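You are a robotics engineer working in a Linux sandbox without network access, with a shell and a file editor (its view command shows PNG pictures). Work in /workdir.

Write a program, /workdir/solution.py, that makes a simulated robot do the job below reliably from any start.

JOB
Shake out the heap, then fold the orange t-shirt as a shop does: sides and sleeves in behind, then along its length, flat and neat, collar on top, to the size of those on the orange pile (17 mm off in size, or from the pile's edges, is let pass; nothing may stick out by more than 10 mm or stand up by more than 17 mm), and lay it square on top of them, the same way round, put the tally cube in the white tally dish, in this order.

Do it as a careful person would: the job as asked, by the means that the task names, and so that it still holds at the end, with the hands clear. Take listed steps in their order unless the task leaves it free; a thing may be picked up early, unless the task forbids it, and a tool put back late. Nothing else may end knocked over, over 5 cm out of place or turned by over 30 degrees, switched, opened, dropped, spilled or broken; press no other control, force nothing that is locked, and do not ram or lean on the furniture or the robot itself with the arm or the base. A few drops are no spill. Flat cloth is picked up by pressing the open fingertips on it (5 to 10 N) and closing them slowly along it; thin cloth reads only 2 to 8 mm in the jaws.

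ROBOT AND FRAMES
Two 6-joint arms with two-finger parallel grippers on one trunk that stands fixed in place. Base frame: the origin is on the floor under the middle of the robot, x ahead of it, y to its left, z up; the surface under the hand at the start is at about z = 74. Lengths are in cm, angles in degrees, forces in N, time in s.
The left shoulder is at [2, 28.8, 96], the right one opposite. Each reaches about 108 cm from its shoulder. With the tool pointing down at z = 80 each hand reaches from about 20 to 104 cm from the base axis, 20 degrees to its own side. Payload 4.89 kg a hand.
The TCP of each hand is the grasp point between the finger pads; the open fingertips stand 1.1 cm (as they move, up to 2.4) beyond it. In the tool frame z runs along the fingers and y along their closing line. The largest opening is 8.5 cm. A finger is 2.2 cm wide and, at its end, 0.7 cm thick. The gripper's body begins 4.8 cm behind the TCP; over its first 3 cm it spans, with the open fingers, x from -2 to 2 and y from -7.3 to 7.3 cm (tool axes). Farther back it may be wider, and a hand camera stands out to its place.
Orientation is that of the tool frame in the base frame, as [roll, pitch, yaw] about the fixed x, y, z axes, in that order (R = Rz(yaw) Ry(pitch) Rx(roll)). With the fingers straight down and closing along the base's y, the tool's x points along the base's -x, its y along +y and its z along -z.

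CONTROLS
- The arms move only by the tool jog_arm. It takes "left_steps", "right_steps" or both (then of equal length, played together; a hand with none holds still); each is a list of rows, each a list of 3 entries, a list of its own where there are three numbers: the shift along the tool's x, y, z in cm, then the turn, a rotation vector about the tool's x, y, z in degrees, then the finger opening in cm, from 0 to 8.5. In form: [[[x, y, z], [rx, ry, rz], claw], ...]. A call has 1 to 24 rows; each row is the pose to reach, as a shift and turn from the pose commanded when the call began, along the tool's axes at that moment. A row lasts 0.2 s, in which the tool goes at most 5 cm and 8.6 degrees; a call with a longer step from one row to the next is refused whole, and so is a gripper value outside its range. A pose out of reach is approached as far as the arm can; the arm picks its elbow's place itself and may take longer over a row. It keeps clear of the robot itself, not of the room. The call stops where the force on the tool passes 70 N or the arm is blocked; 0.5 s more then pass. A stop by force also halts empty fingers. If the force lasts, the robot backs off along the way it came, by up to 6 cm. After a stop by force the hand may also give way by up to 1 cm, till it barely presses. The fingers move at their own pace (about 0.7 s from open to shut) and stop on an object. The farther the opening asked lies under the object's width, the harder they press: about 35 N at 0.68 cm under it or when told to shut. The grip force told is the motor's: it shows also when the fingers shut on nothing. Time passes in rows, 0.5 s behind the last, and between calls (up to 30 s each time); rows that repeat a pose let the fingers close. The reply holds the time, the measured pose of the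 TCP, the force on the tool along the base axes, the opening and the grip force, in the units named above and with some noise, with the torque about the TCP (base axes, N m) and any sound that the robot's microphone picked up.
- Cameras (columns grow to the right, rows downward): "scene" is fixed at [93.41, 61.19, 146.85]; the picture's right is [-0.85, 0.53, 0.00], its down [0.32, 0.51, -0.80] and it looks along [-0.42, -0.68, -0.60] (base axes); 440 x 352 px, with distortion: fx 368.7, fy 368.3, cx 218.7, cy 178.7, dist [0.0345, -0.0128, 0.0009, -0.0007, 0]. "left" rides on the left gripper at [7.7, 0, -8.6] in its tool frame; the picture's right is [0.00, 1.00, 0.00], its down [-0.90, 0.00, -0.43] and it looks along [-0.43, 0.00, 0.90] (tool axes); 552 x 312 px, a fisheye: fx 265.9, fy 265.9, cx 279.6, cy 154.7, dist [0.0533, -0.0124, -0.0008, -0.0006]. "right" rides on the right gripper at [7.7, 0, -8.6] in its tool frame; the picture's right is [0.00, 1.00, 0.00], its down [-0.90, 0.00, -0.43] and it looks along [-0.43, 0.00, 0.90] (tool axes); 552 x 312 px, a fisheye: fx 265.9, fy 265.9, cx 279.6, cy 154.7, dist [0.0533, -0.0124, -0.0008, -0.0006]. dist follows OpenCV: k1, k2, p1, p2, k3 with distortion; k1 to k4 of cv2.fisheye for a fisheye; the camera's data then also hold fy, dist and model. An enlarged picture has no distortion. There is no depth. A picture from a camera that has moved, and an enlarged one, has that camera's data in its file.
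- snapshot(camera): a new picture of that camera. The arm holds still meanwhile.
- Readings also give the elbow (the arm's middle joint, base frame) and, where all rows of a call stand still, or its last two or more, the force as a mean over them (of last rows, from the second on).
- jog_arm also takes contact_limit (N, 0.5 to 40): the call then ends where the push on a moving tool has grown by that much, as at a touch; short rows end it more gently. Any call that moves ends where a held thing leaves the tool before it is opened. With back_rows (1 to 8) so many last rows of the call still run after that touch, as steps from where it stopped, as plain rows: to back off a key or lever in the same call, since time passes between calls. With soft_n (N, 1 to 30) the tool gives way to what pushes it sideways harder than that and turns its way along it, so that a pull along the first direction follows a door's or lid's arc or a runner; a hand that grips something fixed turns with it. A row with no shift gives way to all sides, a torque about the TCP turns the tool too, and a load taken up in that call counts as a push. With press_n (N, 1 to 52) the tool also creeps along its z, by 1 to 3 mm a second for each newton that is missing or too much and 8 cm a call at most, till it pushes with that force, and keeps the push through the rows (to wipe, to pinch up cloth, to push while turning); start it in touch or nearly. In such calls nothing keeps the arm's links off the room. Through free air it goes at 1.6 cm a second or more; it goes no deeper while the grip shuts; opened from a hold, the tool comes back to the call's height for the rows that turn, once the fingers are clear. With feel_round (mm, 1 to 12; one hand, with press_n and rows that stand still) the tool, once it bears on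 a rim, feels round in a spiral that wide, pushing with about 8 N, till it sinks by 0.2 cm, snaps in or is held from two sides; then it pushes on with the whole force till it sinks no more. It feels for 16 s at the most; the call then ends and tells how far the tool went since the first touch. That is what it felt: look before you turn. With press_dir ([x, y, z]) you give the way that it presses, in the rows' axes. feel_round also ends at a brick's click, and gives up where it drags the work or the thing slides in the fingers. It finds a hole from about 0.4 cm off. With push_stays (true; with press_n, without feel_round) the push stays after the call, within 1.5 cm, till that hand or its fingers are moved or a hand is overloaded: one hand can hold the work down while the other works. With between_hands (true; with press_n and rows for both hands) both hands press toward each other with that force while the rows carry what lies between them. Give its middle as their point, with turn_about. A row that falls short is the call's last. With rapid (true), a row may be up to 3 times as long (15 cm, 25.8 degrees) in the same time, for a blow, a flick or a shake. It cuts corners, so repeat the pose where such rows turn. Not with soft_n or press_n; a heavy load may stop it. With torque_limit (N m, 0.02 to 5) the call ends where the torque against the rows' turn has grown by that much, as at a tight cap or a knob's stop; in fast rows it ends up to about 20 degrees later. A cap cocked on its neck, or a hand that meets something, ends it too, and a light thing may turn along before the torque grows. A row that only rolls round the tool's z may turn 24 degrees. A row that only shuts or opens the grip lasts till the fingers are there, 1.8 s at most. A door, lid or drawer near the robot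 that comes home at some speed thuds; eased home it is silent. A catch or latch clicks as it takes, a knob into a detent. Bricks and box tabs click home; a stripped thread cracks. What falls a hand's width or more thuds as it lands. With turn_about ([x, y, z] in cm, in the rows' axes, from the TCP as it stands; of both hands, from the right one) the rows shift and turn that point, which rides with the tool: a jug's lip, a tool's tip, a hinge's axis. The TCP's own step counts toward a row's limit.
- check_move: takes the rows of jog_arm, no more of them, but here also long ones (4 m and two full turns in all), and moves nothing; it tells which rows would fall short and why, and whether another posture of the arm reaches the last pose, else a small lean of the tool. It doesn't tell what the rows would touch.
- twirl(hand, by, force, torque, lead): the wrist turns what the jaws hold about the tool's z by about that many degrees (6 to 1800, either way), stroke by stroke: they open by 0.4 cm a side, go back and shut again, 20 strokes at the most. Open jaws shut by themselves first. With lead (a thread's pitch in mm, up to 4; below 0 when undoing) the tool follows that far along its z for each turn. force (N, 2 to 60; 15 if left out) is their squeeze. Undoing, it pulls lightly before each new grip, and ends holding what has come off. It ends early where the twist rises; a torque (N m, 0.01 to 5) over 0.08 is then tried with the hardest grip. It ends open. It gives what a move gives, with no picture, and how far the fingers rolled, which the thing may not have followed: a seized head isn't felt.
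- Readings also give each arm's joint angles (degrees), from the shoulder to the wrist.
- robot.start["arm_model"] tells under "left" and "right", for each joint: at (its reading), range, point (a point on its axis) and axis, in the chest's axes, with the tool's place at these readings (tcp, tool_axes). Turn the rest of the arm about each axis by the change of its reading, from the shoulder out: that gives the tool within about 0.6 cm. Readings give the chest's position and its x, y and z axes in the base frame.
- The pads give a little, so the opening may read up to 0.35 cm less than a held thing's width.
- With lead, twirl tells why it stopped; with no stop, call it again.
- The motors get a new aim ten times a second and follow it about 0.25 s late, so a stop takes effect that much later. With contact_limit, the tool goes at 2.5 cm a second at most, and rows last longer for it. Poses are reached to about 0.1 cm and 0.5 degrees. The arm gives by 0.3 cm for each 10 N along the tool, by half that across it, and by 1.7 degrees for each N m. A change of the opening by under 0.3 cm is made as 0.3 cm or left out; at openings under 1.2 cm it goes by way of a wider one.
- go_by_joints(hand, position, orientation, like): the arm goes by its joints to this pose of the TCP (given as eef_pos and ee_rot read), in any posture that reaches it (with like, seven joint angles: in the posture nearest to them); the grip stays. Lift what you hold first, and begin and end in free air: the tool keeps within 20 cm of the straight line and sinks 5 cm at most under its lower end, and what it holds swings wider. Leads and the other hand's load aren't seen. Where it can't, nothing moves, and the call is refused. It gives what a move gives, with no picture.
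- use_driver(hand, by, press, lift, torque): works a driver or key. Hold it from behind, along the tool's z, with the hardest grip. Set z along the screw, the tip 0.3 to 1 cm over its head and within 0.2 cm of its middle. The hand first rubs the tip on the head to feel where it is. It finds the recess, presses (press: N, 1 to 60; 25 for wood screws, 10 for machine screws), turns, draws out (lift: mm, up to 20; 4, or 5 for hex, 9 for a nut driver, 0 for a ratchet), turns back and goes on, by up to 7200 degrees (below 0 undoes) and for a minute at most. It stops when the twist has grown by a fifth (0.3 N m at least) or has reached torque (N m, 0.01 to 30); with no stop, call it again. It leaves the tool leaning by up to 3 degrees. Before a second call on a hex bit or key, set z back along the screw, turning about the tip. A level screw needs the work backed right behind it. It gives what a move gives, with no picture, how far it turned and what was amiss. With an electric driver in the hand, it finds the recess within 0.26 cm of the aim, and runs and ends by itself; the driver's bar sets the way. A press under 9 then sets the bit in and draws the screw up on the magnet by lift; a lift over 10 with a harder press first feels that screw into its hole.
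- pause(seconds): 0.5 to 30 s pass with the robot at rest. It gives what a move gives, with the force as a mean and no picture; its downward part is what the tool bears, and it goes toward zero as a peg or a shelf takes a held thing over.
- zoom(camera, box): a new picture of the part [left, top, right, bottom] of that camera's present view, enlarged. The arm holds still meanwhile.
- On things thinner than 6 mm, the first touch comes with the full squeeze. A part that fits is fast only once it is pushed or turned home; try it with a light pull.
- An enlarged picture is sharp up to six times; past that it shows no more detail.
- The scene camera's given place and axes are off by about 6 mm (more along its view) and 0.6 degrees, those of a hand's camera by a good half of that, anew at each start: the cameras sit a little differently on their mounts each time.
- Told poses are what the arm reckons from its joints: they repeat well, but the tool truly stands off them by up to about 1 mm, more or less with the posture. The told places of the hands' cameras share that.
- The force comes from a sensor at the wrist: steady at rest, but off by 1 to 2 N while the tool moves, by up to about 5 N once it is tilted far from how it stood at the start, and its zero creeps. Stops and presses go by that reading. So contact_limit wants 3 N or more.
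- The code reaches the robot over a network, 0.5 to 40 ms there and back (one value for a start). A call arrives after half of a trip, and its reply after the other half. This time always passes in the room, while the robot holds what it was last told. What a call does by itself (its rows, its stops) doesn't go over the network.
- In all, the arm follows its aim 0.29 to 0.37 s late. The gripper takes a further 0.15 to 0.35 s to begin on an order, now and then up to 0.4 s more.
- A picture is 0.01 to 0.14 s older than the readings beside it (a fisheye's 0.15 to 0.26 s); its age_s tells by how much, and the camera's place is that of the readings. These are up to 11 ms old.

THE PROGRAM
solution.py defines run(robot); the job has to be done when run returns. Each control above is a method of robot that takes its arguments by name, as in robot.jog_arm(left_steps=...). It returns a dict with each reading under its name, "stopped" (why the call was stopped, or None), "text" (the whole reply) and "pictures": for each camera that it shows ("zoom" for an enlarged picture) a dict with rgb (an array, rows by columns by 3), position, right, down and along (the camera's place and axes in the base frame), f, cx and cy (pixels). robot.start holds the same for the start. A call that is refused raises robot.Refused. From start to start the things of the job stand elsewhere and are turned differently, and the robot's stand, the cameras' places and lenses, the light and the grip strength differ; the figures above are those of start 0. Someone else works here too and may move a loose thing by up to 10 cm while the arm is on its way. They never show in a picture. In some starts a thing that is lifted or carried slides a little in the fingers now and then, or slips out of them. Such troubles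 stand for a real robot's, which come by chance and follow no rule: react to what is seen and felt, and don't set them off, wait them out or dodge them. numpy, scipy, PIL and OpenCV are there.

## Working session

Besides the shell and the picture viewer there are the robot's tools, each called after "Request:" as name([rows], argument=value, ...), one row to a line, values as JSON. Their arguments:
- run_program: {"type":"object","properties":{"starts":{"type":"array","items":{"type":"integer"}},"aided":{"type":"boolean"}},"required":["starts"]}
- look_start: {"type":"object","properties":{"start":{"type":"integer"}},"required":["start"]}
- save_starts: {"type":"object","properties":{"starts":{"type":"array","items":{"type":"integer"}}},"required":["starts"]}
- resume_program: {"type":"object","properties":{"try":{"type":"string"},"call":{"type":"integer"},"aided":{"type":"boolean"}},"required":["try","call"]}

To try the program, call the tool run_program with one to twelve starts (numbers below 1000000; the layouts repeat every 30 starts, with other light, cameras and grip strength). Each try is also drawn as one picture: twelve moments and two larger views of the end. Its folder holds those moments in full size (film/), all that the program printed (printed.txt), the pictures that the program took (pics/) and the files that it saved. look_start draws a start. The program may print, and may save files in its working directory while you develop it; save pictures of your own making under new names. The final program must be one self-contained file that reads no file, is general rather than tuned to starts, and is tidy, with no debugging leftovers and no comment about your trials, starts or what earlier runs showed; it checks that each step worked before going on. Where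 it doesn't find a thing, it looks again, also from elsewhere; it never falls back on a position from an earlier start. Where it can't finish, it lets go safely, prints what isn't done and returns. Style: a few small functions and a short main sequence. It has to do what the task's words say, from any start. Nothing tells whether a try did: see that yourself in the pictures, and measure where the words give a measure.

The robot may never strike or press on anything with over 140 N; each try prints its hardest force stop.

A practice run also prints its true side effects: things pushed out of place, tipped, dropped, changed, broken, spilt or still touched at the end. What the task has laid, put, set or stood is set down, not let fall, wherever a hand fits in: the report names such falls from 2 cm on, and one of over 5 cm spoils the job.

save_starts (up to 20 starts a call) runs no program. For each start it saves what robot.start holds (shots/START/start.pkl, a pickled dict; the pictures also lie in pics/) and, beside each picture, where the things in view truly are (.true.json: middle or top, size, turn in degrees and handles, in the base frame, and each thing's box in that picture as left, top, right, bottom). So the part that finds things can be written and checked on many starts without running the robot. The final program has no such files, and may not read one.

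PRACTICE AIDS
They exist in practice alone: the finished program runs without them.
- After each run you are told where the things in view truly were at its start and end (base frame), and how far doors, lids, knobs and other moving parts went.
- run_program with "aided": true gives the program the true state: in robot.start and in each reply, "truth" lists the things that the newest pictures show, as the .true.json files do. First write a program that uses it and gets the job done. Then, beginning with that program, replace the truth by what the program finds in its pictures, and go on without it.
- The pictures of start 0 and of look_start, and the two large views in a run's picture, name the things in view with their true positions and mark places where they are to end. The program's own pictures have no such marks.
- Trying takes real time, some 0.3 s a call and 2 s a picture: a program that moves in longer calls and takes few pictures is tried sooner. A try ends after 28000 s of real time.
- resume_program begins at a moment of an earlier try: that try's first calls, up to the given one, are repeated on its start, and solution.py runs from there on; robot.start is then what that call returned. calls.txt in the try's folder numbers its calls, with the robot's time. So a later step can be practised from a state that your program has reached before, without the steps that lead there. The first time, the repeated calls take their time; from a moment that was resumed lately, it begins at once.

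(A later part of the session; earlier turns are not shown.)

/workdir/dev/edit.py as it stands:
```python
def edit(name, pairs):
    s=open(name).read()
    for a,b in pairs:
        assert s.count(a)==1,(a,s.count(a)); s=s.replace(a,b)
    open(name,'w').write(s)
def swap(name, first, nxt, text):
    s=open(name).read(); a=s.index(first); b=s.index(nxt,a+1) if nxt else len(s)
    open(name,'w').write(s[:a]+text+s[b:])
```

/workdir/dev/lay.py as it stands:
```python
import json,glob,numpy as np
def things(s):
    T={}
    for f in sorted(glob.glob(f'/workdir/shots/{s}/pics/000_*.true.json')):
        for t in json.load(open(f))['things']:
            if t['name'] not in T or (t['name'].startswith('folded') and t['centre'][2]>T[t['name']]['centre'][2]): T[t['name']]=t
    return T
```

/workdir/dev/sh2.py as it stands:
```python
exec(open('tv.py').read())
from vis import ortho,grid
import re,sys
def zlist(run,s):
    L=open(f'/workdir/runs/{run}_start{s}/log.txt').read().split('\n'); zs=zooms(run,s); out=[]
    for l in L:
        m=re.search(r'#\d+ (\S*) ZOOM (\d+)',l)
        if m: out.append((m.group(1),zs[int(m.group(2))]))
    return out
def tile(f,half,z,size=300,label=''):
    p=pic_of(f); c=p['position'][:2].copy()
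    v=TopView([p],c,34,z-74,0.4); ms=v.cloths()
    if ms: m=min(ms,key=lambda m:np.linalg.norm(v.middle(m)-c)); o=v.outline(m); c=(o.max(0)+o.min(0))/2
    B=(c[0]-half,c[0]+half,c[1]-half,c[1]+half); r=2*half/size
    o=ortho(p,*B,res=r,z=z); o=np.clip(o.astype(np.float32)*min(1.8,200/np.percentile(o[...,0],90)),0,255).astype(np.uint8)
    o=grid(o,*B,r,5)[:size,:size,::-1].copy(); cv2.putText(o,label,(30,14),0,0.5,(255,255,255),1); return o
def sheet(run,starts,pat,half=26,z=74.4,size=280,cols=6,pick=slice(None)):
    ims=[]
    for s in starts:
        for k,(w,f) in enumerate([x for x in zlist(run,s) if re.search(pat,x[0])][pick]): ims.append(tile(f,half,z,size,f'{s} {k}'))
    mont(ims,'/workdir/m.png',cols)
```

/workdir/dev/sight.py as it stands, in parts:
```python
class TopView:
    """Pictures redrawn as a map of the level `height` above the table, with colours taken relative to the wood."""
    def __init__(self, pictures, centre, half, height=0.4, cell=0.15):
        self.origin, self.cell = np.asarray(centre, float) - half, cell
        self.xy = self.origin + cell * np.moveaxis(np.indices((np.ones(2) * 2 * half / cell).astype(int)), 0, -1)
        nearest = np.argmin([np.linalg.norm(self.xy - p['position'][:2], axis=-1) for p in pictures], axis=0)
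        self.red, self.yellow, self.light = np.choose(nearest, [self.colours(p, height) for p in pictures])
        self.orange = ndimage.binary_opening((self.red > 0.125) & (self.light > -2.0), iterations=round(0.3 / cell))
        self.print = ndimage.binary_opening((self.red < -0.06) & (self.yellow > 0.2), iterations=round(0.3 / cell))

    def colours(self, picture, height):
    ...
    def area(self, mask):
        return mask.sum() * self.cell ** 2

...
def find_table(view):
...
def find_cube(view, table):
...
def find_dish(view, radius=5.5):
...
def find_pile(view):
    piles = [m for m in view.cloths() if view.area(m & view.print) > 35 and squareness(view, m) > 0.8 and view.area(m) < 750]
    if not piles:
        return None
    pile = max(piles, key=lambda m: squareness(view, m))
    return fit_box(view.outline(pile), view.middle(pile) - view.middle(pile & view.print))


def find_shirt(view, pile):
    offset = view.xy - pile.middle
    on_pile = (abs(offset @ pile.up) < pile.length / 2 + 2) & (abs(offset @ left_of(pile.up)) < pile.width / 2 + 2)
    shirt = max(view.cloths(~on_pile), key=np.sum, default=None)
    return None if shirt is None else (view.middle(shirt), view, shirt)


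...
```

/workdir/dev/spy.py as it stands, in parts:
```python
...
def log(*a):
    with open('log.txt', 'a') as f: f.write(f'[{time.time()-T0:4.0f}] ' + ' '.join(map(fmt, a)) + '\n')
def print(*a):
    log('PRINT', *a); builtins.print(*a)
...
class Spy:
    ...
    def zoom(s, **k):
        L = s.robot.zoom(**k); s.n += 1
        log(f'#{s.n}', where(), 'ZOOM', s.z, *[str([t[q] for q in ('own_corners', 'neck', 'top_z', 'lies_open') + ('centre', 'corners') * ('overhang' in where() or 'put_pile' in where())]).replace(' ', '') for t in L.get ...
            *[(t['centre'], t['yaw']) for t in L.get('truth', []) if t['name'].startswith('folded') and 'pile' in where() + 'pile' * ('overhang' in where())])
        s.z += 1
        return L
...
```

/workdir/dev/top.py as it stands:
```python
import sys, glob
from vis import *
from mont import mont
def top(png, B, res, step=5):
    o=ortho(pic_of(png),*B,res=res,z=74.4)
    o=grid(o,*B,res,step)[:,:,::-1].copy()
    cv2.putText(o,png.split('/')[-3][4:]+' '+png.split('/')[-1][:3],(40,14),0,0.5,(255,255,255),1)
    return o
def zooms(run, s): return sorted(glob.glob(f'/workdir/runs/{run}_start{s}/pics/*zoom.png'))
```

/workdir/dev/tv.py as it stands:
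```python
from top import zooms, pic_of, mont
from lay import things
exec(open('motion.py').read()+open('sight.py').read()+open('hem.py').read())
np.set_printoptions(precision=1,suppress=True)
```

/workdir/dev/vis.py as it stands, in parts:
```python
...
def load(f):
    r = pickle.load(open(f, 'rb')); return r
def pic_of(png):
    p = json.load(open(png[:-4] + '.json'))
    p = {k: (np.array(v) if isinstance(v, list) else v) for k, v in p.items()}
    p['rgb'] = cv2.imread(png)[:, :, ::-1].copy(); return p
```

Request:
save_starts(starts=[1080,1081,1082,1083,1084,1085,1086,1087,1088,1089,1090,1091,1092,1093,1094,1095,1096,1097,1098,1099])

```text
shots/1080: start.pkl, pics/000_scene.true.json, pics/000_right.true.json, pics/000_left.true.json
shots/1081: start.pkl, pics/000_scene.true.json, pics/000_right.true.json, pics/000_left.true.json
shots/1082: start.pkl, pics/000_scene.true.json, pics/000_right.true.json, pics/000_left.true.json
shots/1083: start.pkl, pics/000_scene.true.json, pics/000_right.true.json, pics/000_left.true.json
shots/1084: start.pkl, pics/000_scene.true.json, pics/000_right.true.json, pics/000_left.true.json
shots/1085: start.pkl, pics/000_scene.true.json, pics/000_right.true.json, pics/000_left.true.json
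shots/1086: start.pkl, pics/000_scene.true.json, pics/000_right.true.json, pics/000_left.true.json
shots/1087: start.pkl, pics/000_scene.true.json, pics/000_right.true.json, pics/000_left.true.json
shots/1088: start.pkl, pics/000_scene.true.json, pics/000_right.true.json, pics/000_left.true.json
shots/1089: start.pkl, pics/000_scene.true.json, pics/000_right.true.json, pics/000_left.true.json
shots/1090: start.pkl, pics/000_scene.true.json, pics/000_right.true.json, pics/000_left.true.json
shots/1091: start.pkl, pics/000_scene.true.json, pics/000_right.true.json, pics/000_left.true.json
shots/1092: start.pkl, pics/000_scene.true.json, pics/000_right.true.json, pics/000_left.true.json
shots/1093: start.pkl, pics/000_scene.true.json, pics/000_right.true.json, pics/000_left.true.json
shots/1094: start.pkl, pics/000_scene.true.json, pics/000_right.true.json, pics/000_left.true.json
shots/1095: start.pkl, pics/000_scene.true.json, pics/000_right.true.json, pics/000_left.true.json
shots/1096: start.pkl, pics/000_scene.true.json, pics/000_right.true.json, pics/000_left.true.json
shots/1097: start.pkl, pics/000_scene.true.json, pics/000_right.true.json, pics/000_left.true.json
shots/1098: start.pkl, pics/000_scene.true.json, pics/000_right.true.json, pics/000_left.true.json
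shots/1099: start.pkl, pics/000_scene.true.json, pics/000_right.true.json, pics/000_left.true.json
```

Request:
save_starts(starts=[1100,1101,1102,1103,1104,1105,1106,1107,1108,1109,1110,1111,1112,1113,1114,1115,1116,1117,1118,56])

```text
shots/1100: start.pkl, pics/000_scene.true.json, pics/000_right.true.json, pics/000_left.true.json
shots/1101: start.pkl, pics/000_scene.true.json, pics/000_right.true.json, pics/000_left.true.json
shots/1102: start.pkl, pics/000_scene.true.json, pics/000_right.true.json, pics/000_left.true.json
shots/1103: start.pkl, pics/000_scene.true.json, pics/000_right.true.json, pics/000_left.true.json
shots/1104: start.pkl, pics/000_scene.true.json, pics/000_right.true.json, pics/000_left.true.json
shots/1105: start.pkl, pics/000_scene.true.json, pics/000_right.true.json, pics/000_left.true.json
shots/1106: start.pkl, pics/000_scene.true.json, pics/000_right.true.json, pics/000_left.true.json
shots/1107: start.pkl, pics/000_scene.true.json, pics/000_right.true.json, pics/000_left.true.json
shots/1108: start.pkl, pics/000_scene.true.json, pics/000_right.true.json, pics/000_left.true.json
shots/1109: start.pkl, pics/000_scene.true.json, pics/000_right.true.json, pics/000_left.true.json
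shots/1110: start.pkl, pics/000_scene.true.json, pics/000_right.true.json, pics/000_left.true.json
shots/1111: start.pkl, pics/000_scene.true.json, pics/000_right.true.json, pics/000_left.true.json
shots/1112: start.pkl, pics/000_scene.true.json, pics/000_right.true.json, pics/000_left.true.json
shots/1113: start.pkl, pics/000_scene.true.json, pics/000_right.true.json, pics/000_left.true.json
shots/1114: start.pkl, pics/000_scene.true.json, pics/000_right.true.json, pics/000_left.true.json
shots/1115: start.pkl, pics/000_scene.true.json, pics/000_right.true.json, pics/000_left.true.json
shots/1116: start.pkl, pics/000_scene.true.json, pics/000_right.true.json, pics/000_left.true.json
shots/1117: start.pkl, pics/000_scene.true.json, pics/000_right.true.json, pics/000_left.true.json
shots/1118: start.pkl, pics/000_scene.true.json, pics/000_right.true.json, pics/000_left.true.json
shots/56: start.pkl, pics/000_scene.true.json, pics/000_right.true.json, pics/000_left.true.json
```

```bash
cd /workdir/dev; cat > expo.py <<'E'
import glob,json,numpy as np,cv2,os,pickle
R={}
for d in sorted(glob.glob('/workdir/shots/*'),key=lambda d:int(os.path.basename(d))):
    s=int(os.path.basename(d))
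    for h in ('left','right'):
        im=cv2.imread(f'{d}/pics/000_{h}.png')[...,::-1].astype(np.float32)
        r,g,b=np.log(np.moveaxis(cv2.GaussianBlur(im,(0,0),1)+4,-1,0))
        brown=(r-b>0.5)&(r-g>0.13)
        if brown.sum()<3000: continue
        m=np.median((r-g)[brown]); w=brown&(abs(r-g-m)<0.05)
        R[s,h]=(np.exp(np.percentile(r[w],75))-4,np.median((r-g)[w]),np.median((g-b)[w]),(im[...,0]>250).mean(),brown.mean())
pickle.dump(R,open('expo.pkl','wb'))
A=np.array(list(R.values())); K=list(R)
print(len(A)); print(np.percentile(A,[0,2,10,50,90,98,100],axis=0).round(2))
for j,n in enumerate(('bright','r-g','g-b')):
    o=np.argsort(A[:,j]); print(n,'low',[(K[i][0],K[i][1][0],round(A[i,j],2)) for i in o[:8]]); print(n,'high',[(K[i][0],K[i][1][0],round(A[i,j],2)) for i in o[::-1][:10]])
print(R[56,'right'],R[26,'right'])
E
python3 expo.py | sed 's/np.float[0-9]*//g'
```

```text
334
[[1.0172e+02 1.5000e-01 3.7000e-01 0.0000e+00 2.3000e-01]
 [1.1791e+02 1.8000e-01 3.8000e-01 0.0000e+00 2.8000e-01]
 [1.2935e+02 2.1000e-01 4.2000e-01 0.0000e+00 4.8000e-01]
 [1.4921e+02 2.6000e-01 4.7000e-01 0.0000e+00 6.1000e-01]
 [1.7301e+02 3.0000e-01 5.2000e-01 1.0000e-02 7.0000e-01]
 [1.9162e+02 3.3000e-01 5.6000e-01 4.0000e-02 7.6000e-01]
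 [2.2463e+02 3.9000e-01 6.0000e-01 8.0000e-02 7.9000e-01]]
bright low [(1072, 'r', (101.72)), (1034, 'r', (105.42)), (1051, 'r', (109.34)), (1005, 'r', (113.15)), (1042, 'r', (113.94)), (1054, 'r', (117.33)), (3, 'r', (117.48)), (1065, 'r', (118.12))]
bright high [(1027, 'l', (224.63)), (1016, 'l', (212.26)), (29, 'l', (202.98)), (1038, 'l', (201.4)), (1093, 'r', (194.32)), (1069, 'l', (193.23)), (1068, 'l', (192.61)), (25, 'l', (191.11)), (1012, 'l', (190.7)), (1058, 'r', (190.46))]
r-g low [(9, 'l', (0.15)), (3, 'r', (0.15)), (1102, 'l', (0.16)), (1057, 'l', (0.17)), (192, 'r', (0.17)), (1089, 'r', (0.18)), (1009, 'r', (0.18)), (1087, 'l', (0.18))]
r-g high [(1114, 'l', (0.39)), (1001, 'r', (0.34)), (1050, 'r', (0.34)), (1085, 'l', (0.33)), (1069, 'r', (0.33)), (14, 'r', (0.33)), (25, 'r', (0.33)), (1082, 'l', (0.33)), (27, 'r', (0.32)), (1086, 'l', (0.32))]
g-b low [(13, 'r', (0.37)), (1009, 'r', (0.37)), (1, 'l', (0.37)), (1009, 'l', (0.37)), (1036, 'l', (0.37)), (1072, 'l', (0.37)), (1036, 'r', (0.38)), (4, 'r', (0.38))]
g-b high [(1045, 'l', (0.6)), (342, 'r', (0.58)), (18, 'r', (0.57)), (1059, 'l', (0.57)), (1056, 'l', (0.56)), (19, 'l', (0.56)), (1114, 'l', (0.56)), (1095, 'l', (0.56)), (25, 'r', (0.55)), (42, 'l', (0.55))]
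((164.19667), (0.24338055), (0.47414112), (0.0006619286510590859), (0.657591276477146)) ((143.65067), (0.29827428), (0.5177772), (0.0), (0.7478342159048681))
```

```bash
cd /workdir/dev; cat > cols.py <<'E'
exec(open('tv.py').read())
import glob,re,os,pickle
from multiprocessing import Pool
def one(a):
    d,w,z=a
    p=pic_of(z); im=cv2.GaussianBlur(p['rgb'].astype(np.float32),(0,0),1.0)
    r,g,b=np.log(np.moveaxis(im+4,-1,0))
    brown = (r - b > 0.5) & (r - g > 0.13)
    counts, edges = np.histogram((r - g)[brown], 45, (0.1, 1.0))
    counts = ndimage.gaussian_filter1d(counts.astype(float), 1.5)
    peak = np.flatnonzero((counts == ndimage.maximum_filter1d(counts, 9)) & (counts >= 0.2 * counts.max()))[0]
    wood = brown & (abs(r - g - edges[peak] - 0.01) < 0.05)
    red,yel,li=[c-np.median(c[wood]) for c in (r-g,g-b,g)]
    o=ndimage.binary_erosion((red>0.1)&(red<0.45)&(li>-1),iterations=4); y=ndimage.binary_erosion((red<-0.08)&(yel>0.0)&(li>0.1)&(red>-0.45),iterations=4)
    q=lambda c,m,k: np.percentile(c[m],k) if m.sum()>300 else np.nan
    return (d,w,os.path.basename(z)),[q(im[...,0],wood,50),q(im[...,0],wood,98),np.median((r-g)[wood]),np.median((g-b)[wood]),q(im[...,0],o,90),q(red,o,10),q(red,o,50),q(li,o,50),q(red,y,50),q(yel,y,50),q(li,y,50)]
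J=[]
for d in sorted(glob.glob('/workdir/runs/01[79]_*')+glob.glob('/workdir/runs/02*')):
    zs=sorted(glob.glob(d+'/pics/*zoom.png'))
    for m in re.finditer(r'#\d+ (\S*) ZOOM (\d+)',open(d+'/log.txt').read()):
        if int(m.group(2))<len(zs): J.append((os.path.basename(d),m.group(1).split('/')[-1],zs[int(m.group(2))]))
if __name__=='__main__':
    with Pool(8) as P: R=P.map(one,J)
    pickle.dump(R,open('cols.pkl','wb'))
    A=np.array([r[1] for r in R]); np.set_printoptions(precision=2,linewidth=200)
    print(len(A),'woodR woodR98 rg gb | orR90 red10 red50 light | print red yel light'); print(np.nanpercentile(A,[0,1,5,50,95,99,100],axis=0))
    for j in (0,):
        for i in np.argsort(-A[:,j])[:8]: print(R[i][0],A[i])
    for j in (6,9):
        for i in np.argsort(A[:,j])[:8]: print(R[i][0],A[i])
E
nproc; python3 cols.py
```

```text
2
1056 woodR woodR98 rg gb | orR90 red10 red50 light | print red yel light
[[ 85.06 104.44   0.14   0.34 105.52   0.17   0.2   -0.73  -0.24   0.06   0.33]
 [ 93.25 122.06   0.15   0.36 122.05   0.18   0.22  -0.35  -0.22   0.27   0.42]
 [102.8  133.55   0.18   0.37 140.84   0.2    0.23  -0.24  -0.17   0.38   0.45]
 [126.53 163.52   0.26   0.45 172.27   0.23   0.26  -0.07  -0.15   0.48   0.66]
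 [152.44 196.53   0.31   0.52 204.72   0.26   0.29   0.03  -0.12   0.56   0.76]
 [162.67 211.45   0.32   0.55 220.98   0.27   0.3    0.07  -0.12   0.57   0.8 ]
 [169.07 222.49   0.32   0.58 247.92   0.28   0.31   0.12  -0.11   0.58   0.86]]
('017_start8', 'see_pile', '013_zoom.png') [169.07 215.     0.27   0.43 230.76   0.22   0.23   0.02  -0.24   0.39   0.65]
('020_start8', 'see_pile', '013_zoom.png') [168.79 215.17   0.27   0.43 230.43   0.22   0.23   0.03  -0.24   0.39   0.65]
('022_start22', 'survey', '002_zoom.png') [168.13 214.3    0.21   0.43 220.7    0.22   0.27  -0.24    nan    nan    nan]
('020_start22', 'survey', '002_zoom.png') [168.13 214.36   0.21   0.43 220.47   0.22   0.27  -0.23    nan    nan    nan]
('022_start56', 'survey', '010_zoom.png') [164.33 217.16   0.23   0.44 243.7    0.2    0.21   0.02  -0.23   0.06   0.66]
('022_start22', 'see_pile', '039_zoom.png') [164.24 204.35   0.28   0.44 207.56   0.22   0.23  -0.06  -0.16   0.56   0.44]
('019_start282', 'see_shirt', '081_zoom.png') [164.16 216.8    0.29   0.49 222.09   0.24   0.27  -0.03    nan    nan    nan]
('022_start56', 'survey', '007_zoom.png') [163.68 217.34   0.23   0.44 241.73   0.18   0.25  -0.2     nan    nan    nan]
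('020_start13', 'survey', '003_zoom.png') [121.49 160.28   0.2    0.35 167.26   0.18   0.2    0.07  -0.15   0.42   0.69]
('021_start13', 'survey', '003_zoom.png') [121.63 160.45   0.2    0.35 167.19   0.18   0.2    0.07  -0.15   0.42   0.69]
('017_start13', 'survey', '003_zoom.png') [121.19 160.     0.2    0.35 166.87   0.18   0.2    0.07  -0.15   0.42   0.69]
('017_start18', 'survey', '105_zoom.png') [126.08 153.23   0.31   0.53 183.87   0.17   0.21  -0.07  -0.16   0.4    0.74]
('017_start18', 'survey', '108_zoom.png') [123.68 150.15   0.31   0.53 181.11   0.17   0.21  -0.02  -0.16   0.39   0.74]
('022_start56', 'survey', '010_zoom.png') [164.33 217.16   0.23   0.44 243.7    0.2    0.21   0.02  -0.23   0.06   0.66]
('021_start28', 'survey', '080_zoom.png') [120.51 151.06   0.26   0.46 162.94   0.18   0.21  -0.14    nan    nan    nan]
('022_start56', 'survey', '003_zoom.png') [161.24 222.49   0.24   0.45 247.92   0.2    0.21   0.03  -0.24   0.06   0.69]
('022_start56', 'survey', '010_zoom.png') [164.33 217.16   0.23   0.44 243.7    0.2    0.21   0.02  -0.23   0.06   0.66]
('022_start56', 'survey', '003_zoom.png') [161.24 222.49   0.24   0.45 247.92   0.2    0.21   0.03  -0.24   0.06   0.69]
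('017_start26', 'survey', '003_zoom.png') [142.35 194.01   0.29   0.49 221.19   0.21   0.23   0.03  -0.22   0.27   0.79]
('022_start26', 'survey', '003_zoom.png') [142.1  193.79   0.29   0.49 220.9    0.21   0.23   0.03  -0.21   0.27   0.79]
('020_start26', 'survey', '003_zoom.png') [142.05 193.62   0.29   0.49 220.89   0.21   0.23   0.03  -0.21   0.27   0.79]
('021_start26', 'survey', '003_zoom.png') [142.06 193.65   0.29   0.49 220.79   0.21   0.23   0.03  -0.21   0.27   0.79]
('017_start8', 'survey', '002_zoom.png') [127.67 171.28   0.27   0.48 191.99   0.2    0.23   0.04  -0.17   0.29   0.76]
('020_start8', 'survey', '002_zoom.png') [127.71 171.29   0.27   0.48 192.04   0.2    0.23   0.04  -0.17   0.29   0.76]
```

```bash
cd /workdir/dev; cat > /tmp/e.py <<'E'
from edit import *
edit('sight.py',[
("""        self.print = ndimage.binary_opening((self.red < -0.06) & (self.yellow > 0.2), iterations=round(0.3 / cell))
""","""        washed_out = (self.red < -0.16) & (self.yellow > -0.12) & (self.light > 0.45)
        self.print = ndimage.binary_opening((self.red < -0.06) & (self.yellow > 0.2) | washed_out, iterations=round(0.3 / cell))
"""),
])
E
PYTHONPATH=. python3 /tmp/e.py
cat > aug.py <<'E'
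exec(open('tv.py').read())
import glob,re,os,pickle
from multiprocessing import Pool
def aug(p,g):
    q=dict(p); x=p['rgb']*np.array(g); q['rgb']=np.clip(x,0,255).round().astype(np.uint8); return q
G=[(1,1,1),(1.25,1.25,1.25),(.7,.7,.7),(1.06,1,.93),(.93,1,1.08),(1.1,1.17,1.25)]
def one(d):
    s=int(d.split('start')[1]); T=things(s%30); c=lambda n: np.array((T[n].get('centre') or T[n]['top'])[:2])
    zs=sorted(glob.glob(d+'/pics/*zoom.png')); P0=[pic_of(z) for z in zs[:2]]; out=[]
    for g in G:
        P=[aug(p,g) for p in P0]
        low,high=(TopView(P,(65,0),np.array([55,115]),l,0.3) for l in (1.2,3.5))
        table=find_table(low); pile=find_pile(high); bad=[]
        if table is None or abs(np.ptp(table,axis=0)-[67.5,119]).max()>3: bad.append(('table',table.ravel().round().tolist()))
        if pile is None or np.linalg.norm(pile.middle-c('folded orange t-shirt'))>3: bad.append(('pile',pile))
        else:
            for n,f,t in (('orange t-shirt',find_shirt(low,pile),7),('tally cube',find_cube(low,table),3),('white tally dish',find_dish(low),4)):
                if f is None or np.linalg.norm(f[0]-c(n))>t: bad.append((n,f and f[0]-c(n)))
        extra=low.area(low.print&~((low.red < -0.06) & (low.yellow > 0.2)))
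        if bad or extra>60: out.append(f'{s} {g} {bad} extra {extra:.0f}')
    return out
D={}
for d in sorted(glob.glob('/workdir/runs/01[279]_*')+glob.glob('/workdir/runs/02*')): D[int(d.split('start')[1])]=d
if __name__=='__main__':
    with Pool(2) as P:
        for o in P.map(one,list(D.values())):
            for l in o: print(l)
    print(len(D))
E
time python3 aug.py
```

```text
13 (0.93, 1, 1.08) [('table', [44.0, 0.0, 112.0, 100.0]), ('white tally dish', None)] extra 0
26 (1.25, 1.25, 1.25) [] extra 67
192 (0.93, 1, 1.08) [('table', [44.0, -66.0, 110.0, -0.0]), ('orange t-shirt', None), ('tally cube', None), ('white tally dish', None)] extra 0
3 (0.93, 1, 1.08) [('table', [45.0, 0.0, 112.0, 50.0]), ('pile', None)] extra 2
3 (1.1, 1.17, 1.25) [('table', [45.0, 0.0, 112.0, 50.0]), ('pile', None)] extra 2
9 (0.93, 1, 1.08) [('table', [35.0, -58.0, 102.0, -0.0]), ('orange t-shirt', None), ('tally cube', None)] extra 0
9 (1.1, 1.17, 1.25) [('table', [35.0, -59.0, 103.0, -0.0]), ('orange t-shirt', None), ('tally cube', None)] extra 0
56 (1, 1, 1) [] extra 68
56 (1.25, 1.25, 1.25) [('pile', None)] extra 5
56 (0.7, 0.7, 0.7) [] extra 67
56 (1.06, 1, 0.93) [] extra 70
56 (0.93, 1, 1.08) [] extra 68
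56 (1.1, 1.17, 1.25) [('pile', None)] extra 48
41
real	1m37.857s
user	2m46.783s
sys	0m6.011s
```

```bash
cd /workdir/dev; cat > wood.py <<'E'
exec(open('tv.py').read())
import glob,re,os,pickle
from multiprocessing import Pool
from cols import J
def ref(r,g,b,brown,lo):
    counts, edges = np.histogram((r - g)[brown], 45, (lo, lo+0.9))
    counts = ndimage.gaussian_filter1d(counts.astype(float), 1.5)
    peak = np.flatnonzero((counts == ndimage.maximum_filter1d(counts, 9)) & (counts >= 0.2 * counts.max()))[0]
    wood = brown & (abs(r - g - edges[peak] - 0.01) < 0.05)
    return np.array([np.median(c[wood]) for c in (r-g,g-b,g)])
def one(a):
    d,w,z=a
    im=cv2.GaussianBlur(cv2.imread(z)[...,::-1].astype(np.float32),(0,0),1.0)[::2,::2]
    r,g,b=np.log(np.moveaxis(im+4,-1,0))
    A=ref(r,g,b,(r - b > 0.5) & (r - g > 0.13),0.1); out=[]
    for dr,db in ((0,0),(-0.07,0.07),(0.06,-0.07),(-0.06,-0.07),(0.06,0.07)):
        R,B=r+dr,b+db
        N=ref(R,g,B,(R - g > 0.03) & (abs(g - B - 0.5) < 0.28),0.0)
        out.append(N-A-[dr,-db,0])
    return (d,w,os.path.basename(z)),A,np.array(out)
if __name__=='__main__':
    with Pool(2) as P: R=P.map(one,J)
    np.set_printoptions(precision=2,linewidth=200)
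    E=np.array([abs(r[2][:,:2]).max(1) for r in R]); print(np.percentile(E,[50,99,100],axis=0))
    for i in np.argsort(-E.max(1))[:14]: print(R[i][0],R[i][1],R[i][2][:,0],R[i][2][:,1])
E
time python3 wood.py
```

```text
[[0.   0.   0.   0.   0.  ]
 [0.08 0.02 0.31 0.07 0.03]
 [0.26 0.04 0.36 0.09 0.27]]
('017_start18', 'survey', '114_zoom.png') [0.29 0.53 4.77] [ 0.    0.   -0.32  0.    0.  ] [-0.    0.   -0.36 -0.   -0.  ]
('019_start342', 'survey', '003_zoom.png') [0.3  0.57 4.44] [ 0.  -0.  -0.3  0.   0. ] [-0.    0.   -0.35 -0.   -0.  ]
('020_start27', 'see_dish', '192_zoom.png') [0.3  0.51 4.52] [ 0.    0.   -0.32  0.    0.  ] [-0.    0.   -0.34 -0.   -0.  ]
('020_start2', 'survey', '003_zoom.png') [0.28 0.52 4.52] [-0.   -0.   -0.28 -0.    0.  ] [-0.    0.   -0.34 -0.   -0.  ]
('017_start2', 'survey', '003_zoom.png') [0.28 0.52 4.52] [-0.   -0.   -0.28 -0.    0.  ] [-0.    0.   -0.34 -0.   -0.  ]
('019_start42', 'survey', '003_zoom.png') [0.28 0.52 4.62] [ 0.    0.   -0.29  0.    0.  ] [-0.01 -0.   -0.33 -0.01 -0.01]
('020_start27', 'see_dish', '179_zoom.png') [0.3  0.5  4.58] [ 0.    0.   -0.31 -0.    0.  ] [-0.    0.   -0.33 -0.   -0.  ]
('019_start282', 'survey', '003_zoom.png') [0.3  0.53 4.56] [ 0.  -0.  -0.3  0.   0. ] [-0.    0.   -0.33 -0.    0.  ]
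('020_start27', 'survey', '003_zoom.png') [0.32 0.54 4.52] [-0.   -0.   -0.29 -0.    0.  ] [-0.    0.   -0.33 -0.   -0.  ]
('020_start27', 'see_dish', '166_zoom.png') [0.3  0.49 4.59] [-0.    0.   -0.32 -0.    0.  ] [-0.    0.   -0.33 -0.   -0.  ]
('021_start16', 'survey', '003_zoom.png') [0.28 0.48 4.51] [-0.  -0.  -0.3 -0.   0. ] [-0.    0.   -0.32 -0.    0.  ]
('021_start15', 'survey', '003_zoom.png') [0.29 0.5  4.49] [ 0.    0.   -0.29  0.    0.  ] [-0.   -0.   -0.31 -0.   -0.  ]
('017_start26', 'see_cube', '114_zoom.png') [0.3  0.46 4.62] [-0.    0.   -0.31 -0.    0.  ] [-0.    0.   -0.26 -0.    0.  ]
('021_start26', 'see_shirt', '148_zoom.png') [0.29 0.48 4.5 ] [ 0.   -0.   -0.31  0.    0.  ] [-0.    0.   -0.28 -0.   -0.  ]
real	0m34.264s
user	0m57.697s
sys	0m6.101s
```

```bash
cd /workdir/dev; cat > wood.py <<'E'
exec(open('tv.py').read())
import glob,re,os,pickle
from multiprocessing import Pool
from cols import J
def ref(r,g,b,brown,lo,weights=None):
    counts, edges = np.histogram((r - g)[brown], 45, (lo, lo+0.9))
    counts = ndimage.gaussian_filter1d(counts.astype(float), 1.5)
    peak = np.flatnonzero((counts == ndimage.maximum_filter1d(counts, 9)) & (counts >= 0.2 * counts.max()))[0]
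    wood = brown & (abs(r - g - edges[peak] - 0.01) < 0.05)
    if not wood.any(): return np.ones(3)*9
    return np.array([np.median(c[wood]) for c in (r-g,g-b,g)])
def rel(R,g,B):
    warm=(R-g>0.05)&(R-B>0.35)
    c,e=np.histogram((g-B)[warm],25,(0,1),weights=(R-B)[warm]**4)
    return warm&(abs(g-B-e[c.argmax()]-0.02)<0.16)
RULES=[lambda R,g,B:(R-g>0.13)&(R-B>0.5),lambda R,g,B:(R-g>0.08)&(R-B>0.42),rel]
def one(a):
    d,w,z=a
    im=cv2.GaussianBlur(cv2.imread(z)[...,::-1].astype(np.float32),(0,0),1.0)[::3,::3]
    r,g,b=np.log(np.moveaxis(im+4,-1,0))
    A=ref(r,g,b,(r - b > 0.5) & (r - g > 0.13),0.1); out=[]
    for rule in RULES:
      for dr,db in ((0,0),(-0.04,0.04),(-0.07,0.07),(0.03,-0.04),(0.06,-0.07)):
        R,B=r+dr,b+db
        out.append(ref(R,g,B,rule(R,g,B),0.0)-A-[dr,-db,0])
    return (d,w,os.path.basename(z)),A,np.array(out)
if __name__=='__main__':
    with Pool(2) as P: R=P.map(one,J)
    np.set_printoptions(precision=2,linewidth=200)
    E=np.array([np.maximum(abs(r[2][:,0]),abs(r[2][:,1])/2) for r in R]); print((E>0.04).sum(0).reshape(3,-1))
    for i in np.argsort(-E[:,10:].max(1))[:8]: print(R[i][0],R[i][1],R[i][2][10:,0],R[i][2][10:,1])
E
time python3 wood.py
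```

```text
[[ 0 24 85  0  3]
 [ 0  0 19  6 17]
 [18 26 29 17 16]]
('020_start26', 'see_shirt', '072_zoom.png') [0.3  0.48 4.62] [0.   0.01 0.28 0.   0.  ] [0.01 0.05 0.22 0.01 0.01]
('017_start26', 'see_shirt', '068_zoom.png') [0.29 0.48 4.56] [0.   0.   0.27 0.   0.  ] [0.   0.   0.23 0.   0.  ]
('021_start26', 'see_shirt', '072_zoom.png') [0.29 0.48 4.56] [0.   0.   0.27 0.   0.  ] [0.   0.   0.23 0.   0.  ]
('017_start4', 'see_cube', '127_zoom.png') [0.2  0.38 4.5 ] [-0.02 -0.02  0.25 -0.02 -0.  ] [ 0.05  0.05  0.19  0.05 -0.01]
('020_start5', 'unmoved', '012_zoom.png') [0.27 0.43 4.39] [-0.02 -0.02 -0.03 -0.02 -0.02] [0.12 0.12 0.12 0.12 0.12]
('021_start21', 'unmoved', '012_zoom.png') [0.28 0.39 4.62] [-0.03 -0.03 -0.03 -0.03 -0.03] [0.11 0.11 0.12 0.11 0.12]
('021_start16', 'unmoved', '012_zoom.png') [0.29 0.39 4.59] [-0.02 -0.02 -0.02 -0.02 -0.02] [0.11 0.11 0.11 0.11 0.11]
('022_start56', 'survey', '006_zoom.png') [0.25 0.4  4.65] [-0. -0. -0. -0. -0.] [ 0.11  0.11  0.1   0.11 -0.  ]
real	0m31.486s
user	0m55.715s
sys	0m5.151s
```

```bash
cd /workdir/dev; cat > /tmp/e.py <<'E'
from edit import *
edit('wood.py',[("counts, edges = np.histogram((r - g)[brown], 45, (lo, lo+0.9))","counts, edges = np.histogram((r - g)[brown>0], 45, (lo, lo+0.9), weights=brown[brown>0].astype(float)); brown=brown>0"),
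("RULES=[lambda R,g,B:(R-g>0.13)&(R-B>0.5),lambda R,g,B:(R-g>0.08)&(R-B>0.42),rel]","RULES=[lambda R,g,B:(R-g>0.1)&(R-B>0.45),lambda R,g,B:(R-g>0.07)&(g-B>0.3),lambda R,g,B:(R-g>0.07)*np.clip((R-B-0.38)/0.25,0,1)]")])
E
PYTHONPATH=. python3 /tmp/e.py; python3 wood.py
```

```text
[[ 0  1 24  2  9]
 [ 0  0  1  1 12]
 [ 2  0 21  8  9]]
('021_start9', 'see_cube', '132_zoom.png') [0.14 0.37 4.59] [-0.01 -0.01  0.65 -0.01 -0.01] [-0.05 -0.02 -0.34 -0.06 -0.07]
('021_start9', 'see_cube', '122_zoom.png') [0.14 0.37 4.56] [-0.01 -0.01  0.64 -0.01 -0.01] [-0.05 -0.02 -0.35 -0.06 -0.07]
('021_start9', 'see_cube', '134_zoom.png') [0.14 0.37 4.57] [-0.01 -0.01  0.63 -0.01 -0.01] [-0.04 -0.02 -0.35 -0.06 -0.07]
('021_start9', 'see_shirt', '061_zoom.png') [0.15 0.38 4.52] [-0.   -0.    0.29 -0.   -0.  ] [-0.03 -0.01  0.11 -0.03 -0.04]
('021_start9', 'see_shirt', '050_zoom.png') [0.15 0.38 4.47] [-0.   -0.    0.29 -0.   -0.  ] [-0.03 -0.01  0.11 -0.03 -0.03]
('021_start9', 'see_shirt', '027_zoom.png') [0.15 0.37 4.52] [ 0.   -0.    0.28  0.    0.  ] [-0.03 -0.01  0.11 -0.04 -0.04]
('021_start9', 'see_shirt', '039_zoom.png') [0.15 0.37 4.6 ] [-0.   -0.    0.28 -0.   -0.  ] [-0.03 -0.01  0.11 -0.03 -0.03]
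('021_start3', 'see_shirt', '060_zoom.png') [0.14 0.4  4.42] [-0.01 -0.01  0.28 -0.01 -0.01] [-0.01 -0.    0.11 -0.02 -0.02]
```

```bash
cd /workdir/dev; cat > /tmp/e.py <<'E'
from edit import *
edit('sight.py',[("brown = (r - b > 0.5) & (r - g > 0.13)","brown = (r - g > 0.07) & (g - b > 0.3)"),("np.histogram((r - g)[brown], 45, (0.1, 1.0))","np.histogram((r - g)[brown], 50, (0.0, 1.0))")])
E
PYTHONPATH=. python3 /tmp/e.py; python3 - <<'E'
import json
for s in (0,26):
  for t in json.load(open(f'/workdir/shots/{s}/pics/000_scene.true.json'))['things']:
    if 'shirt' in t['name']: print(t)
E
python3 - <<'E'
import json,glob,collections
S=collections.Counter()
for f in glob.glob('/workdir/shots/*/pics/000_scene.true.json'):
    for t in json.load(open(f))['things']:
        if t['name'].startswith('folded'): S[str(t.get('size')),t['centre'][2]]+=1
print(S)
E
cat ev.py; cat rel.py
```

```text
{'name': 'orange t-shirt', 'centre': [58.0, -6.3, 77.2], 'corners': [[48.0, -2.4, 74.2], [65.6, -15.9, 74.3], [68.3, -11.0, 74.3], [52.7, 5.2, 74.8]], 'top_z': 85.1, 'own_corners': [[65.9, -5.5, 74.1], [58.7, -6.7, 74.1], [52.6, 3.3, 74.1], [63.9, -13.7, 74.1]], 'lies_open': 0.21, 'neck': [49.6, -4.5, 74.5], 'box': [159, 187, 242, 250]}
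{'name': 'folded orange t-shirt', 'centre': [64.3, -48.4, 77.1], 'size': [18.9, 22.9, 2.1], 'yaw': -110.0, 'tilt': 0, 'foot_top_z': [76.1, 78.2], 'box': [91, 138, 158, 173]}
{'name': 'folded orange t-shirt', 'centre': [65.3, -48.1, 75.0], 'size': [18.9, 22.9, 2.1], 'yaw': -112.0, 'tilt': 0, 'foot_top_z': [73.8, 76.2], 'box': [90, 156, 157, 179]}
{'name': 'orange t-shirt', 'centre': [40.2, -28.3, 77.2], 'corners': [[29.4, -28.1, 74.2], [50.6, -34.6, 74.4], [51.5, -29.0, 74.3], [31.2, -19.3, 74.8]], 'top_z': 85.1, 'own_corners': [[47.3, -24.7, 74.1], [41.0, -28.3, 74.1], [31.8, -21.1, 74.1], [48.3, -33.2, 74.1]], 'lies_open': 0.2, 'neck': [31.6, -29.5, 74.5], 'box': [173, 158, 217, 218]}
{'name': 'folded orange t-shirt', 'centre': [34.5, -77.4, 77.1], 'size': [18.9, 22.9, 2.1], 'yaw': -86.0, 'tilt': 0, 'foot_top_z': [76.1, 78.2], 'box': [295, 128, 349, 184]}
{'name': 'folded orange t-shirt', 'centre': [35.7, -76.7, 75.0], 'size': [18.9, 22.9, 2.1], 'yaw': -88.0, 'tilt': 0, 'foot_top_z': [73.8, 76.2], 'box': [292, 129, 315, 172]}
Counter({('[18.9, 22.9, 2.1]', 77.1): 166, ('[18.9, 22.9, 2.1]', 75.0): 161})
exec(open('sh2.py').read())
def final(run,s,size=375,half=15):
    Z=zlist(run,s); k=[i for i,(w,f) in enumerate(Z) if 'overhang' in w or 'inspect' in w]
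    if not k: return None
    L=[l for l in open(f'/workdir/runs/{run}_start{s}/log.txt') if 'ZOOM' in l]; l=L[k[-1]]
    T=[(eval(a),float(b)) for a,b in re.findall(r'\((\[[^\]]*\]) (-?[\d.]+)\)',l)]
    top=re.search(r'\],([\d.]+),[\d.]+\]',l)
    p=pic_of(Z[k[-1]][1]); c=np.array(max(T,key=lambda t:t[0][2])[0][:2]) if T else p['position'][:2]
    B=(c[0]-half,c[0]+half,c[1]-half,c[1]+half); r=2*half/size
    o=ortho(p,*B,res=r,z=79.2); o=np.clip(o.astype(np.float32)*min(1.8,220/np.percentile(o[...,0],90)),0,255).astype(np.uint8)[:size,:size,::-1].copy()
    if T:
        up=heading(max(T,key=lambda t:t[0][2])[1]+90)
        for e,col in ((0,(255,255,255)),(-1.7,(255,200,0))):
            pts=[c+a*(11.45+e)*up+b*(9.45+e)*left_of(up) for a,b in ((1,1),(1,-1),(-1,-1),(-1,1))]
            cv2.polylines(o,[np.int32([[(B[3]-q[1])/r,(B[1]-q[0])/r] for q in pts])],True,col,1)
    cv2.putText(o,f'{s} top {top.group(1) if top else ""}',(5,14),0,0.5,(255,255,255),1); return o
if __name__=='__main__':
    ims=[final(sys.argv[1],s) for s in sys.argv[2:]]; mont([i for i in ims if i is not None],'/workdir/m.png',4)
import re,sys,numpy as np
np.set_printoptions(precision=1,suppress=True)
run=sys.argv[1]
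for s in sys.argv[2:]:
    o=[]
    for l in open(f'/workdir/runs/{run}_start{s}/log.txt'):
        if 'ZOOM' in l and re.search('overhang|see_pile',l):
            T=sorted([(eval(a),float(b)) for a,b in re.findall(r'\((\[[^\]]*\]) (-?[\d.]+)\)',l)],key=lambda t:-t[0][2])
            if not T: continue
            c=np.array(T[0][0][:2]); a=np.radians(T[0][1]+90); R=np.array([[np.cos(a),np.sin(a)],[-np.sin(a),np.cos(a)]])
            if 'overhang' in l:
                m=re.search(r'ZOOM \d+ \[(\[\[.*?\]\]),(\[.*?\])',l); C=np.array(eval(m.group(1))); nk=np.array(eval(m.group(2)))
                o.append(f'nk{R@(nk[:2]-c)} sl{R@(C[2:,:2].mean(0)-c)} low{R@(np.array(T[-1][0][:2])-c)}')
            last=(c,R,T[0][1]+90)
            pend='see_pile' in l
        elif 'fit_box' in l and globals().get('pend'):
            v=[eval(x) for x in re.findall(r'\[-?[\d.]+, -?[\d.]+\]',l)]; err=f'seen{last[1]@(np.array(v[0])-last[0])} da{np.degrees(np.arctan2(v[1][1],v[1][0]))-last[2]:.0f}'; pend=False
    print(s,err,*o,sep=' | ')
```

```bash
cd /workdir/dev; cat > fin.py <<'E'
import re,sys,numpy as np
np.set_printoptions(precision=1,suppress=True,linewidth=200)
run=sys.argv[1]; A=[]
for s in sys.argv[2:]:
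    L=open(f'/workdir/runs/{run}_start{s}/log.txt').read().split('\n'); pk=[]; out=None
    for i,l in enumerate(L):
        if 'see_packet' in l and 'ZOOM' in l and 'fit_box' in L[i+1]: pk.append('x'.join('%.1f'%float(x) for x in L[i+1].split()[-2:]))
        if 'ZOOM' in l and re.search('overhang|inspect',l):
            T=sorted([(eval(a),float(b)) for a,b in re.findall(r'\((\[[^\]]*\]) (-?[\d.]+)\)',l)],key=lambda t:-t[0][2])
            m=re.search(r'ZOOM \d+ (\[\S*\])',l)
            if not T or not m: continue
            own,nk,top,op,ce,C=eval(m.group(1))
            c=np.array(T[0][0][:2]); a=np.radians(T[0][1]+90); R=np.array([[np.cos(a),np.sin(a)],[-np.sin(a),np.cos(a)]])
            C=(np.array(C)[:,:2]-c)@R.T; near,far=C[C[:,0]<0],C[C[:,0]>0]; lf,rt=C[C[:,1]>0],C[C[:,1]<0]
            near,far=near[np.argsort(-near[:,1])],far[np.argsort(-far[:,1])]
            v=np.r_[near.ravel(),far.ravel(),R@(np.array(nk[:2])-c),R@(np.array(ce[:2])-c),top]
            out=f'near {near.ravel()} far {far.ravel()} nk {R@(np.array(nk[:2])-c)} mid {R@(np.array(ce[:2])-c)} top {top}'
    if out: A.append(v)
    print(s,*pk,out)
print(np.mean(A,0),np.std(A,0),sep='\n')
E
python3 fin.py 021 3 9 10 13 15 16 17 21 23 24 26 28; sed -i "s/top=re.search(r'\\\\\],(\[\\\\d.\]+),\[\\\\d.\]+\\\\\]',l)/top=re.search(r'\\\\],([\\\\d.]+),0\\\\.\\\\d+',l)/" ev.py; grep "top=" ev.py; python3 ev.py 021 3 9 10 13 15 16 17 21 23 24 26 28
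```

```text
3 21.4x17.5 20.8x17.3 near [-9.5  8.1 -9.7 -9. ] far [ 9.7  9.  11.3 -8.1] nk [10.9 -0.5] mid [-0.1 -0.4] top 81.5
9 21.7x17.7 21.2x17.5 near [-10.7   7.9 -10.6  -8.4] far [ 9.4  7.7 10.5 -9. ] nk [10.4 -0.2] mid [-1.3 -0.1] top 81.6
10 21.0x18.2 20.7x17.7 near [-10.2   9.1 -10.6  -9. ] far [ 8.7  9.9 10.5 -7.4] nk [10.3  0.2] mid [-1.4  0. ] top 81.4
13 22.6x17.5 21.5x17.5 near [-11.6   8.7 -12.   -8.4] far [ 8.7 10.1 10.5 -6.5] nk [10.2  1.5] mid [-2.4  0.4] top 81.5
15 21.6x18.7 21.3x17.6 near [-10.    8.2 -10.1  -9.2] far [ 9.3  9.2 11.2 -9. ] nk [11.3 -0.5] mid [-0.8 -0.6] top 81.4
16 21.6x18.0 20.9x17.9 near [-10.4   8.6  -9.8  -8.8] far [ 8.7  9.6 10.6 -8.6] nk [10.4 -0.9] mid [-0.7 -0. ] top 81.2
17 22.1x18.2 21.7x18.2 near [-11.5   8.9 -12.2  -9. ] far [ 8.  10.2 10.1 -6.7] nk [9.7 0.2] mid [-2.6 -0.1] top 81.4
21 21.6x18.2 21.9x17.8 near [ -9.8   8.9 -11.   -8.2] far [ 9.7  8.5 10.5 -8.1] nk [10.4 -0.3] mid [-1.1 -0.2] top 81.5
23 21.9x17.6 21.9x17.4 near [-10.8   8.8 -10.7  -8.1] far [ 9.9  7.2  9.  -7.3] nk [9.1 1.7] mid [-1.8  0.3] top 81.5
24 21.4x18.0 20.7x17.6 near [-10.8   8.5 -10.2  -8.4] far [ 8.5  8.7  9.5 -8.8] nk [ 9.8 -0.1] mid [-1.4 -0. ] top 81.2
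26 21.3x16.9 20.7x17.0 near [-10.8   7.7 -10.3  -8.4] far [ 9.   8.5 10.2 -8.3] nk [9.7 0.5] mid [-1.3 -0.3] top 81.6
28 21.9x17.3 21.6x17.4 near [-11.2   8.1 -11.1  -8.5] far [ 8.2 10.2  9.5 -6.6] nk [9.  2.5] mid [-2.   0.2] top 81.3
[-10.6   8.5 -10.7  -8.6   9.    9.1  10.3  -7.9  10.1   0.3  -1.4  -0.1  81.4]
[0.6 0.4 0.7 0.3 0.6 0.9 0.6 0.9 0.6 1.  0.7 0.3 0.1]
    top=re.search(r'\],([\d.]+),0\.\d+',l)
```

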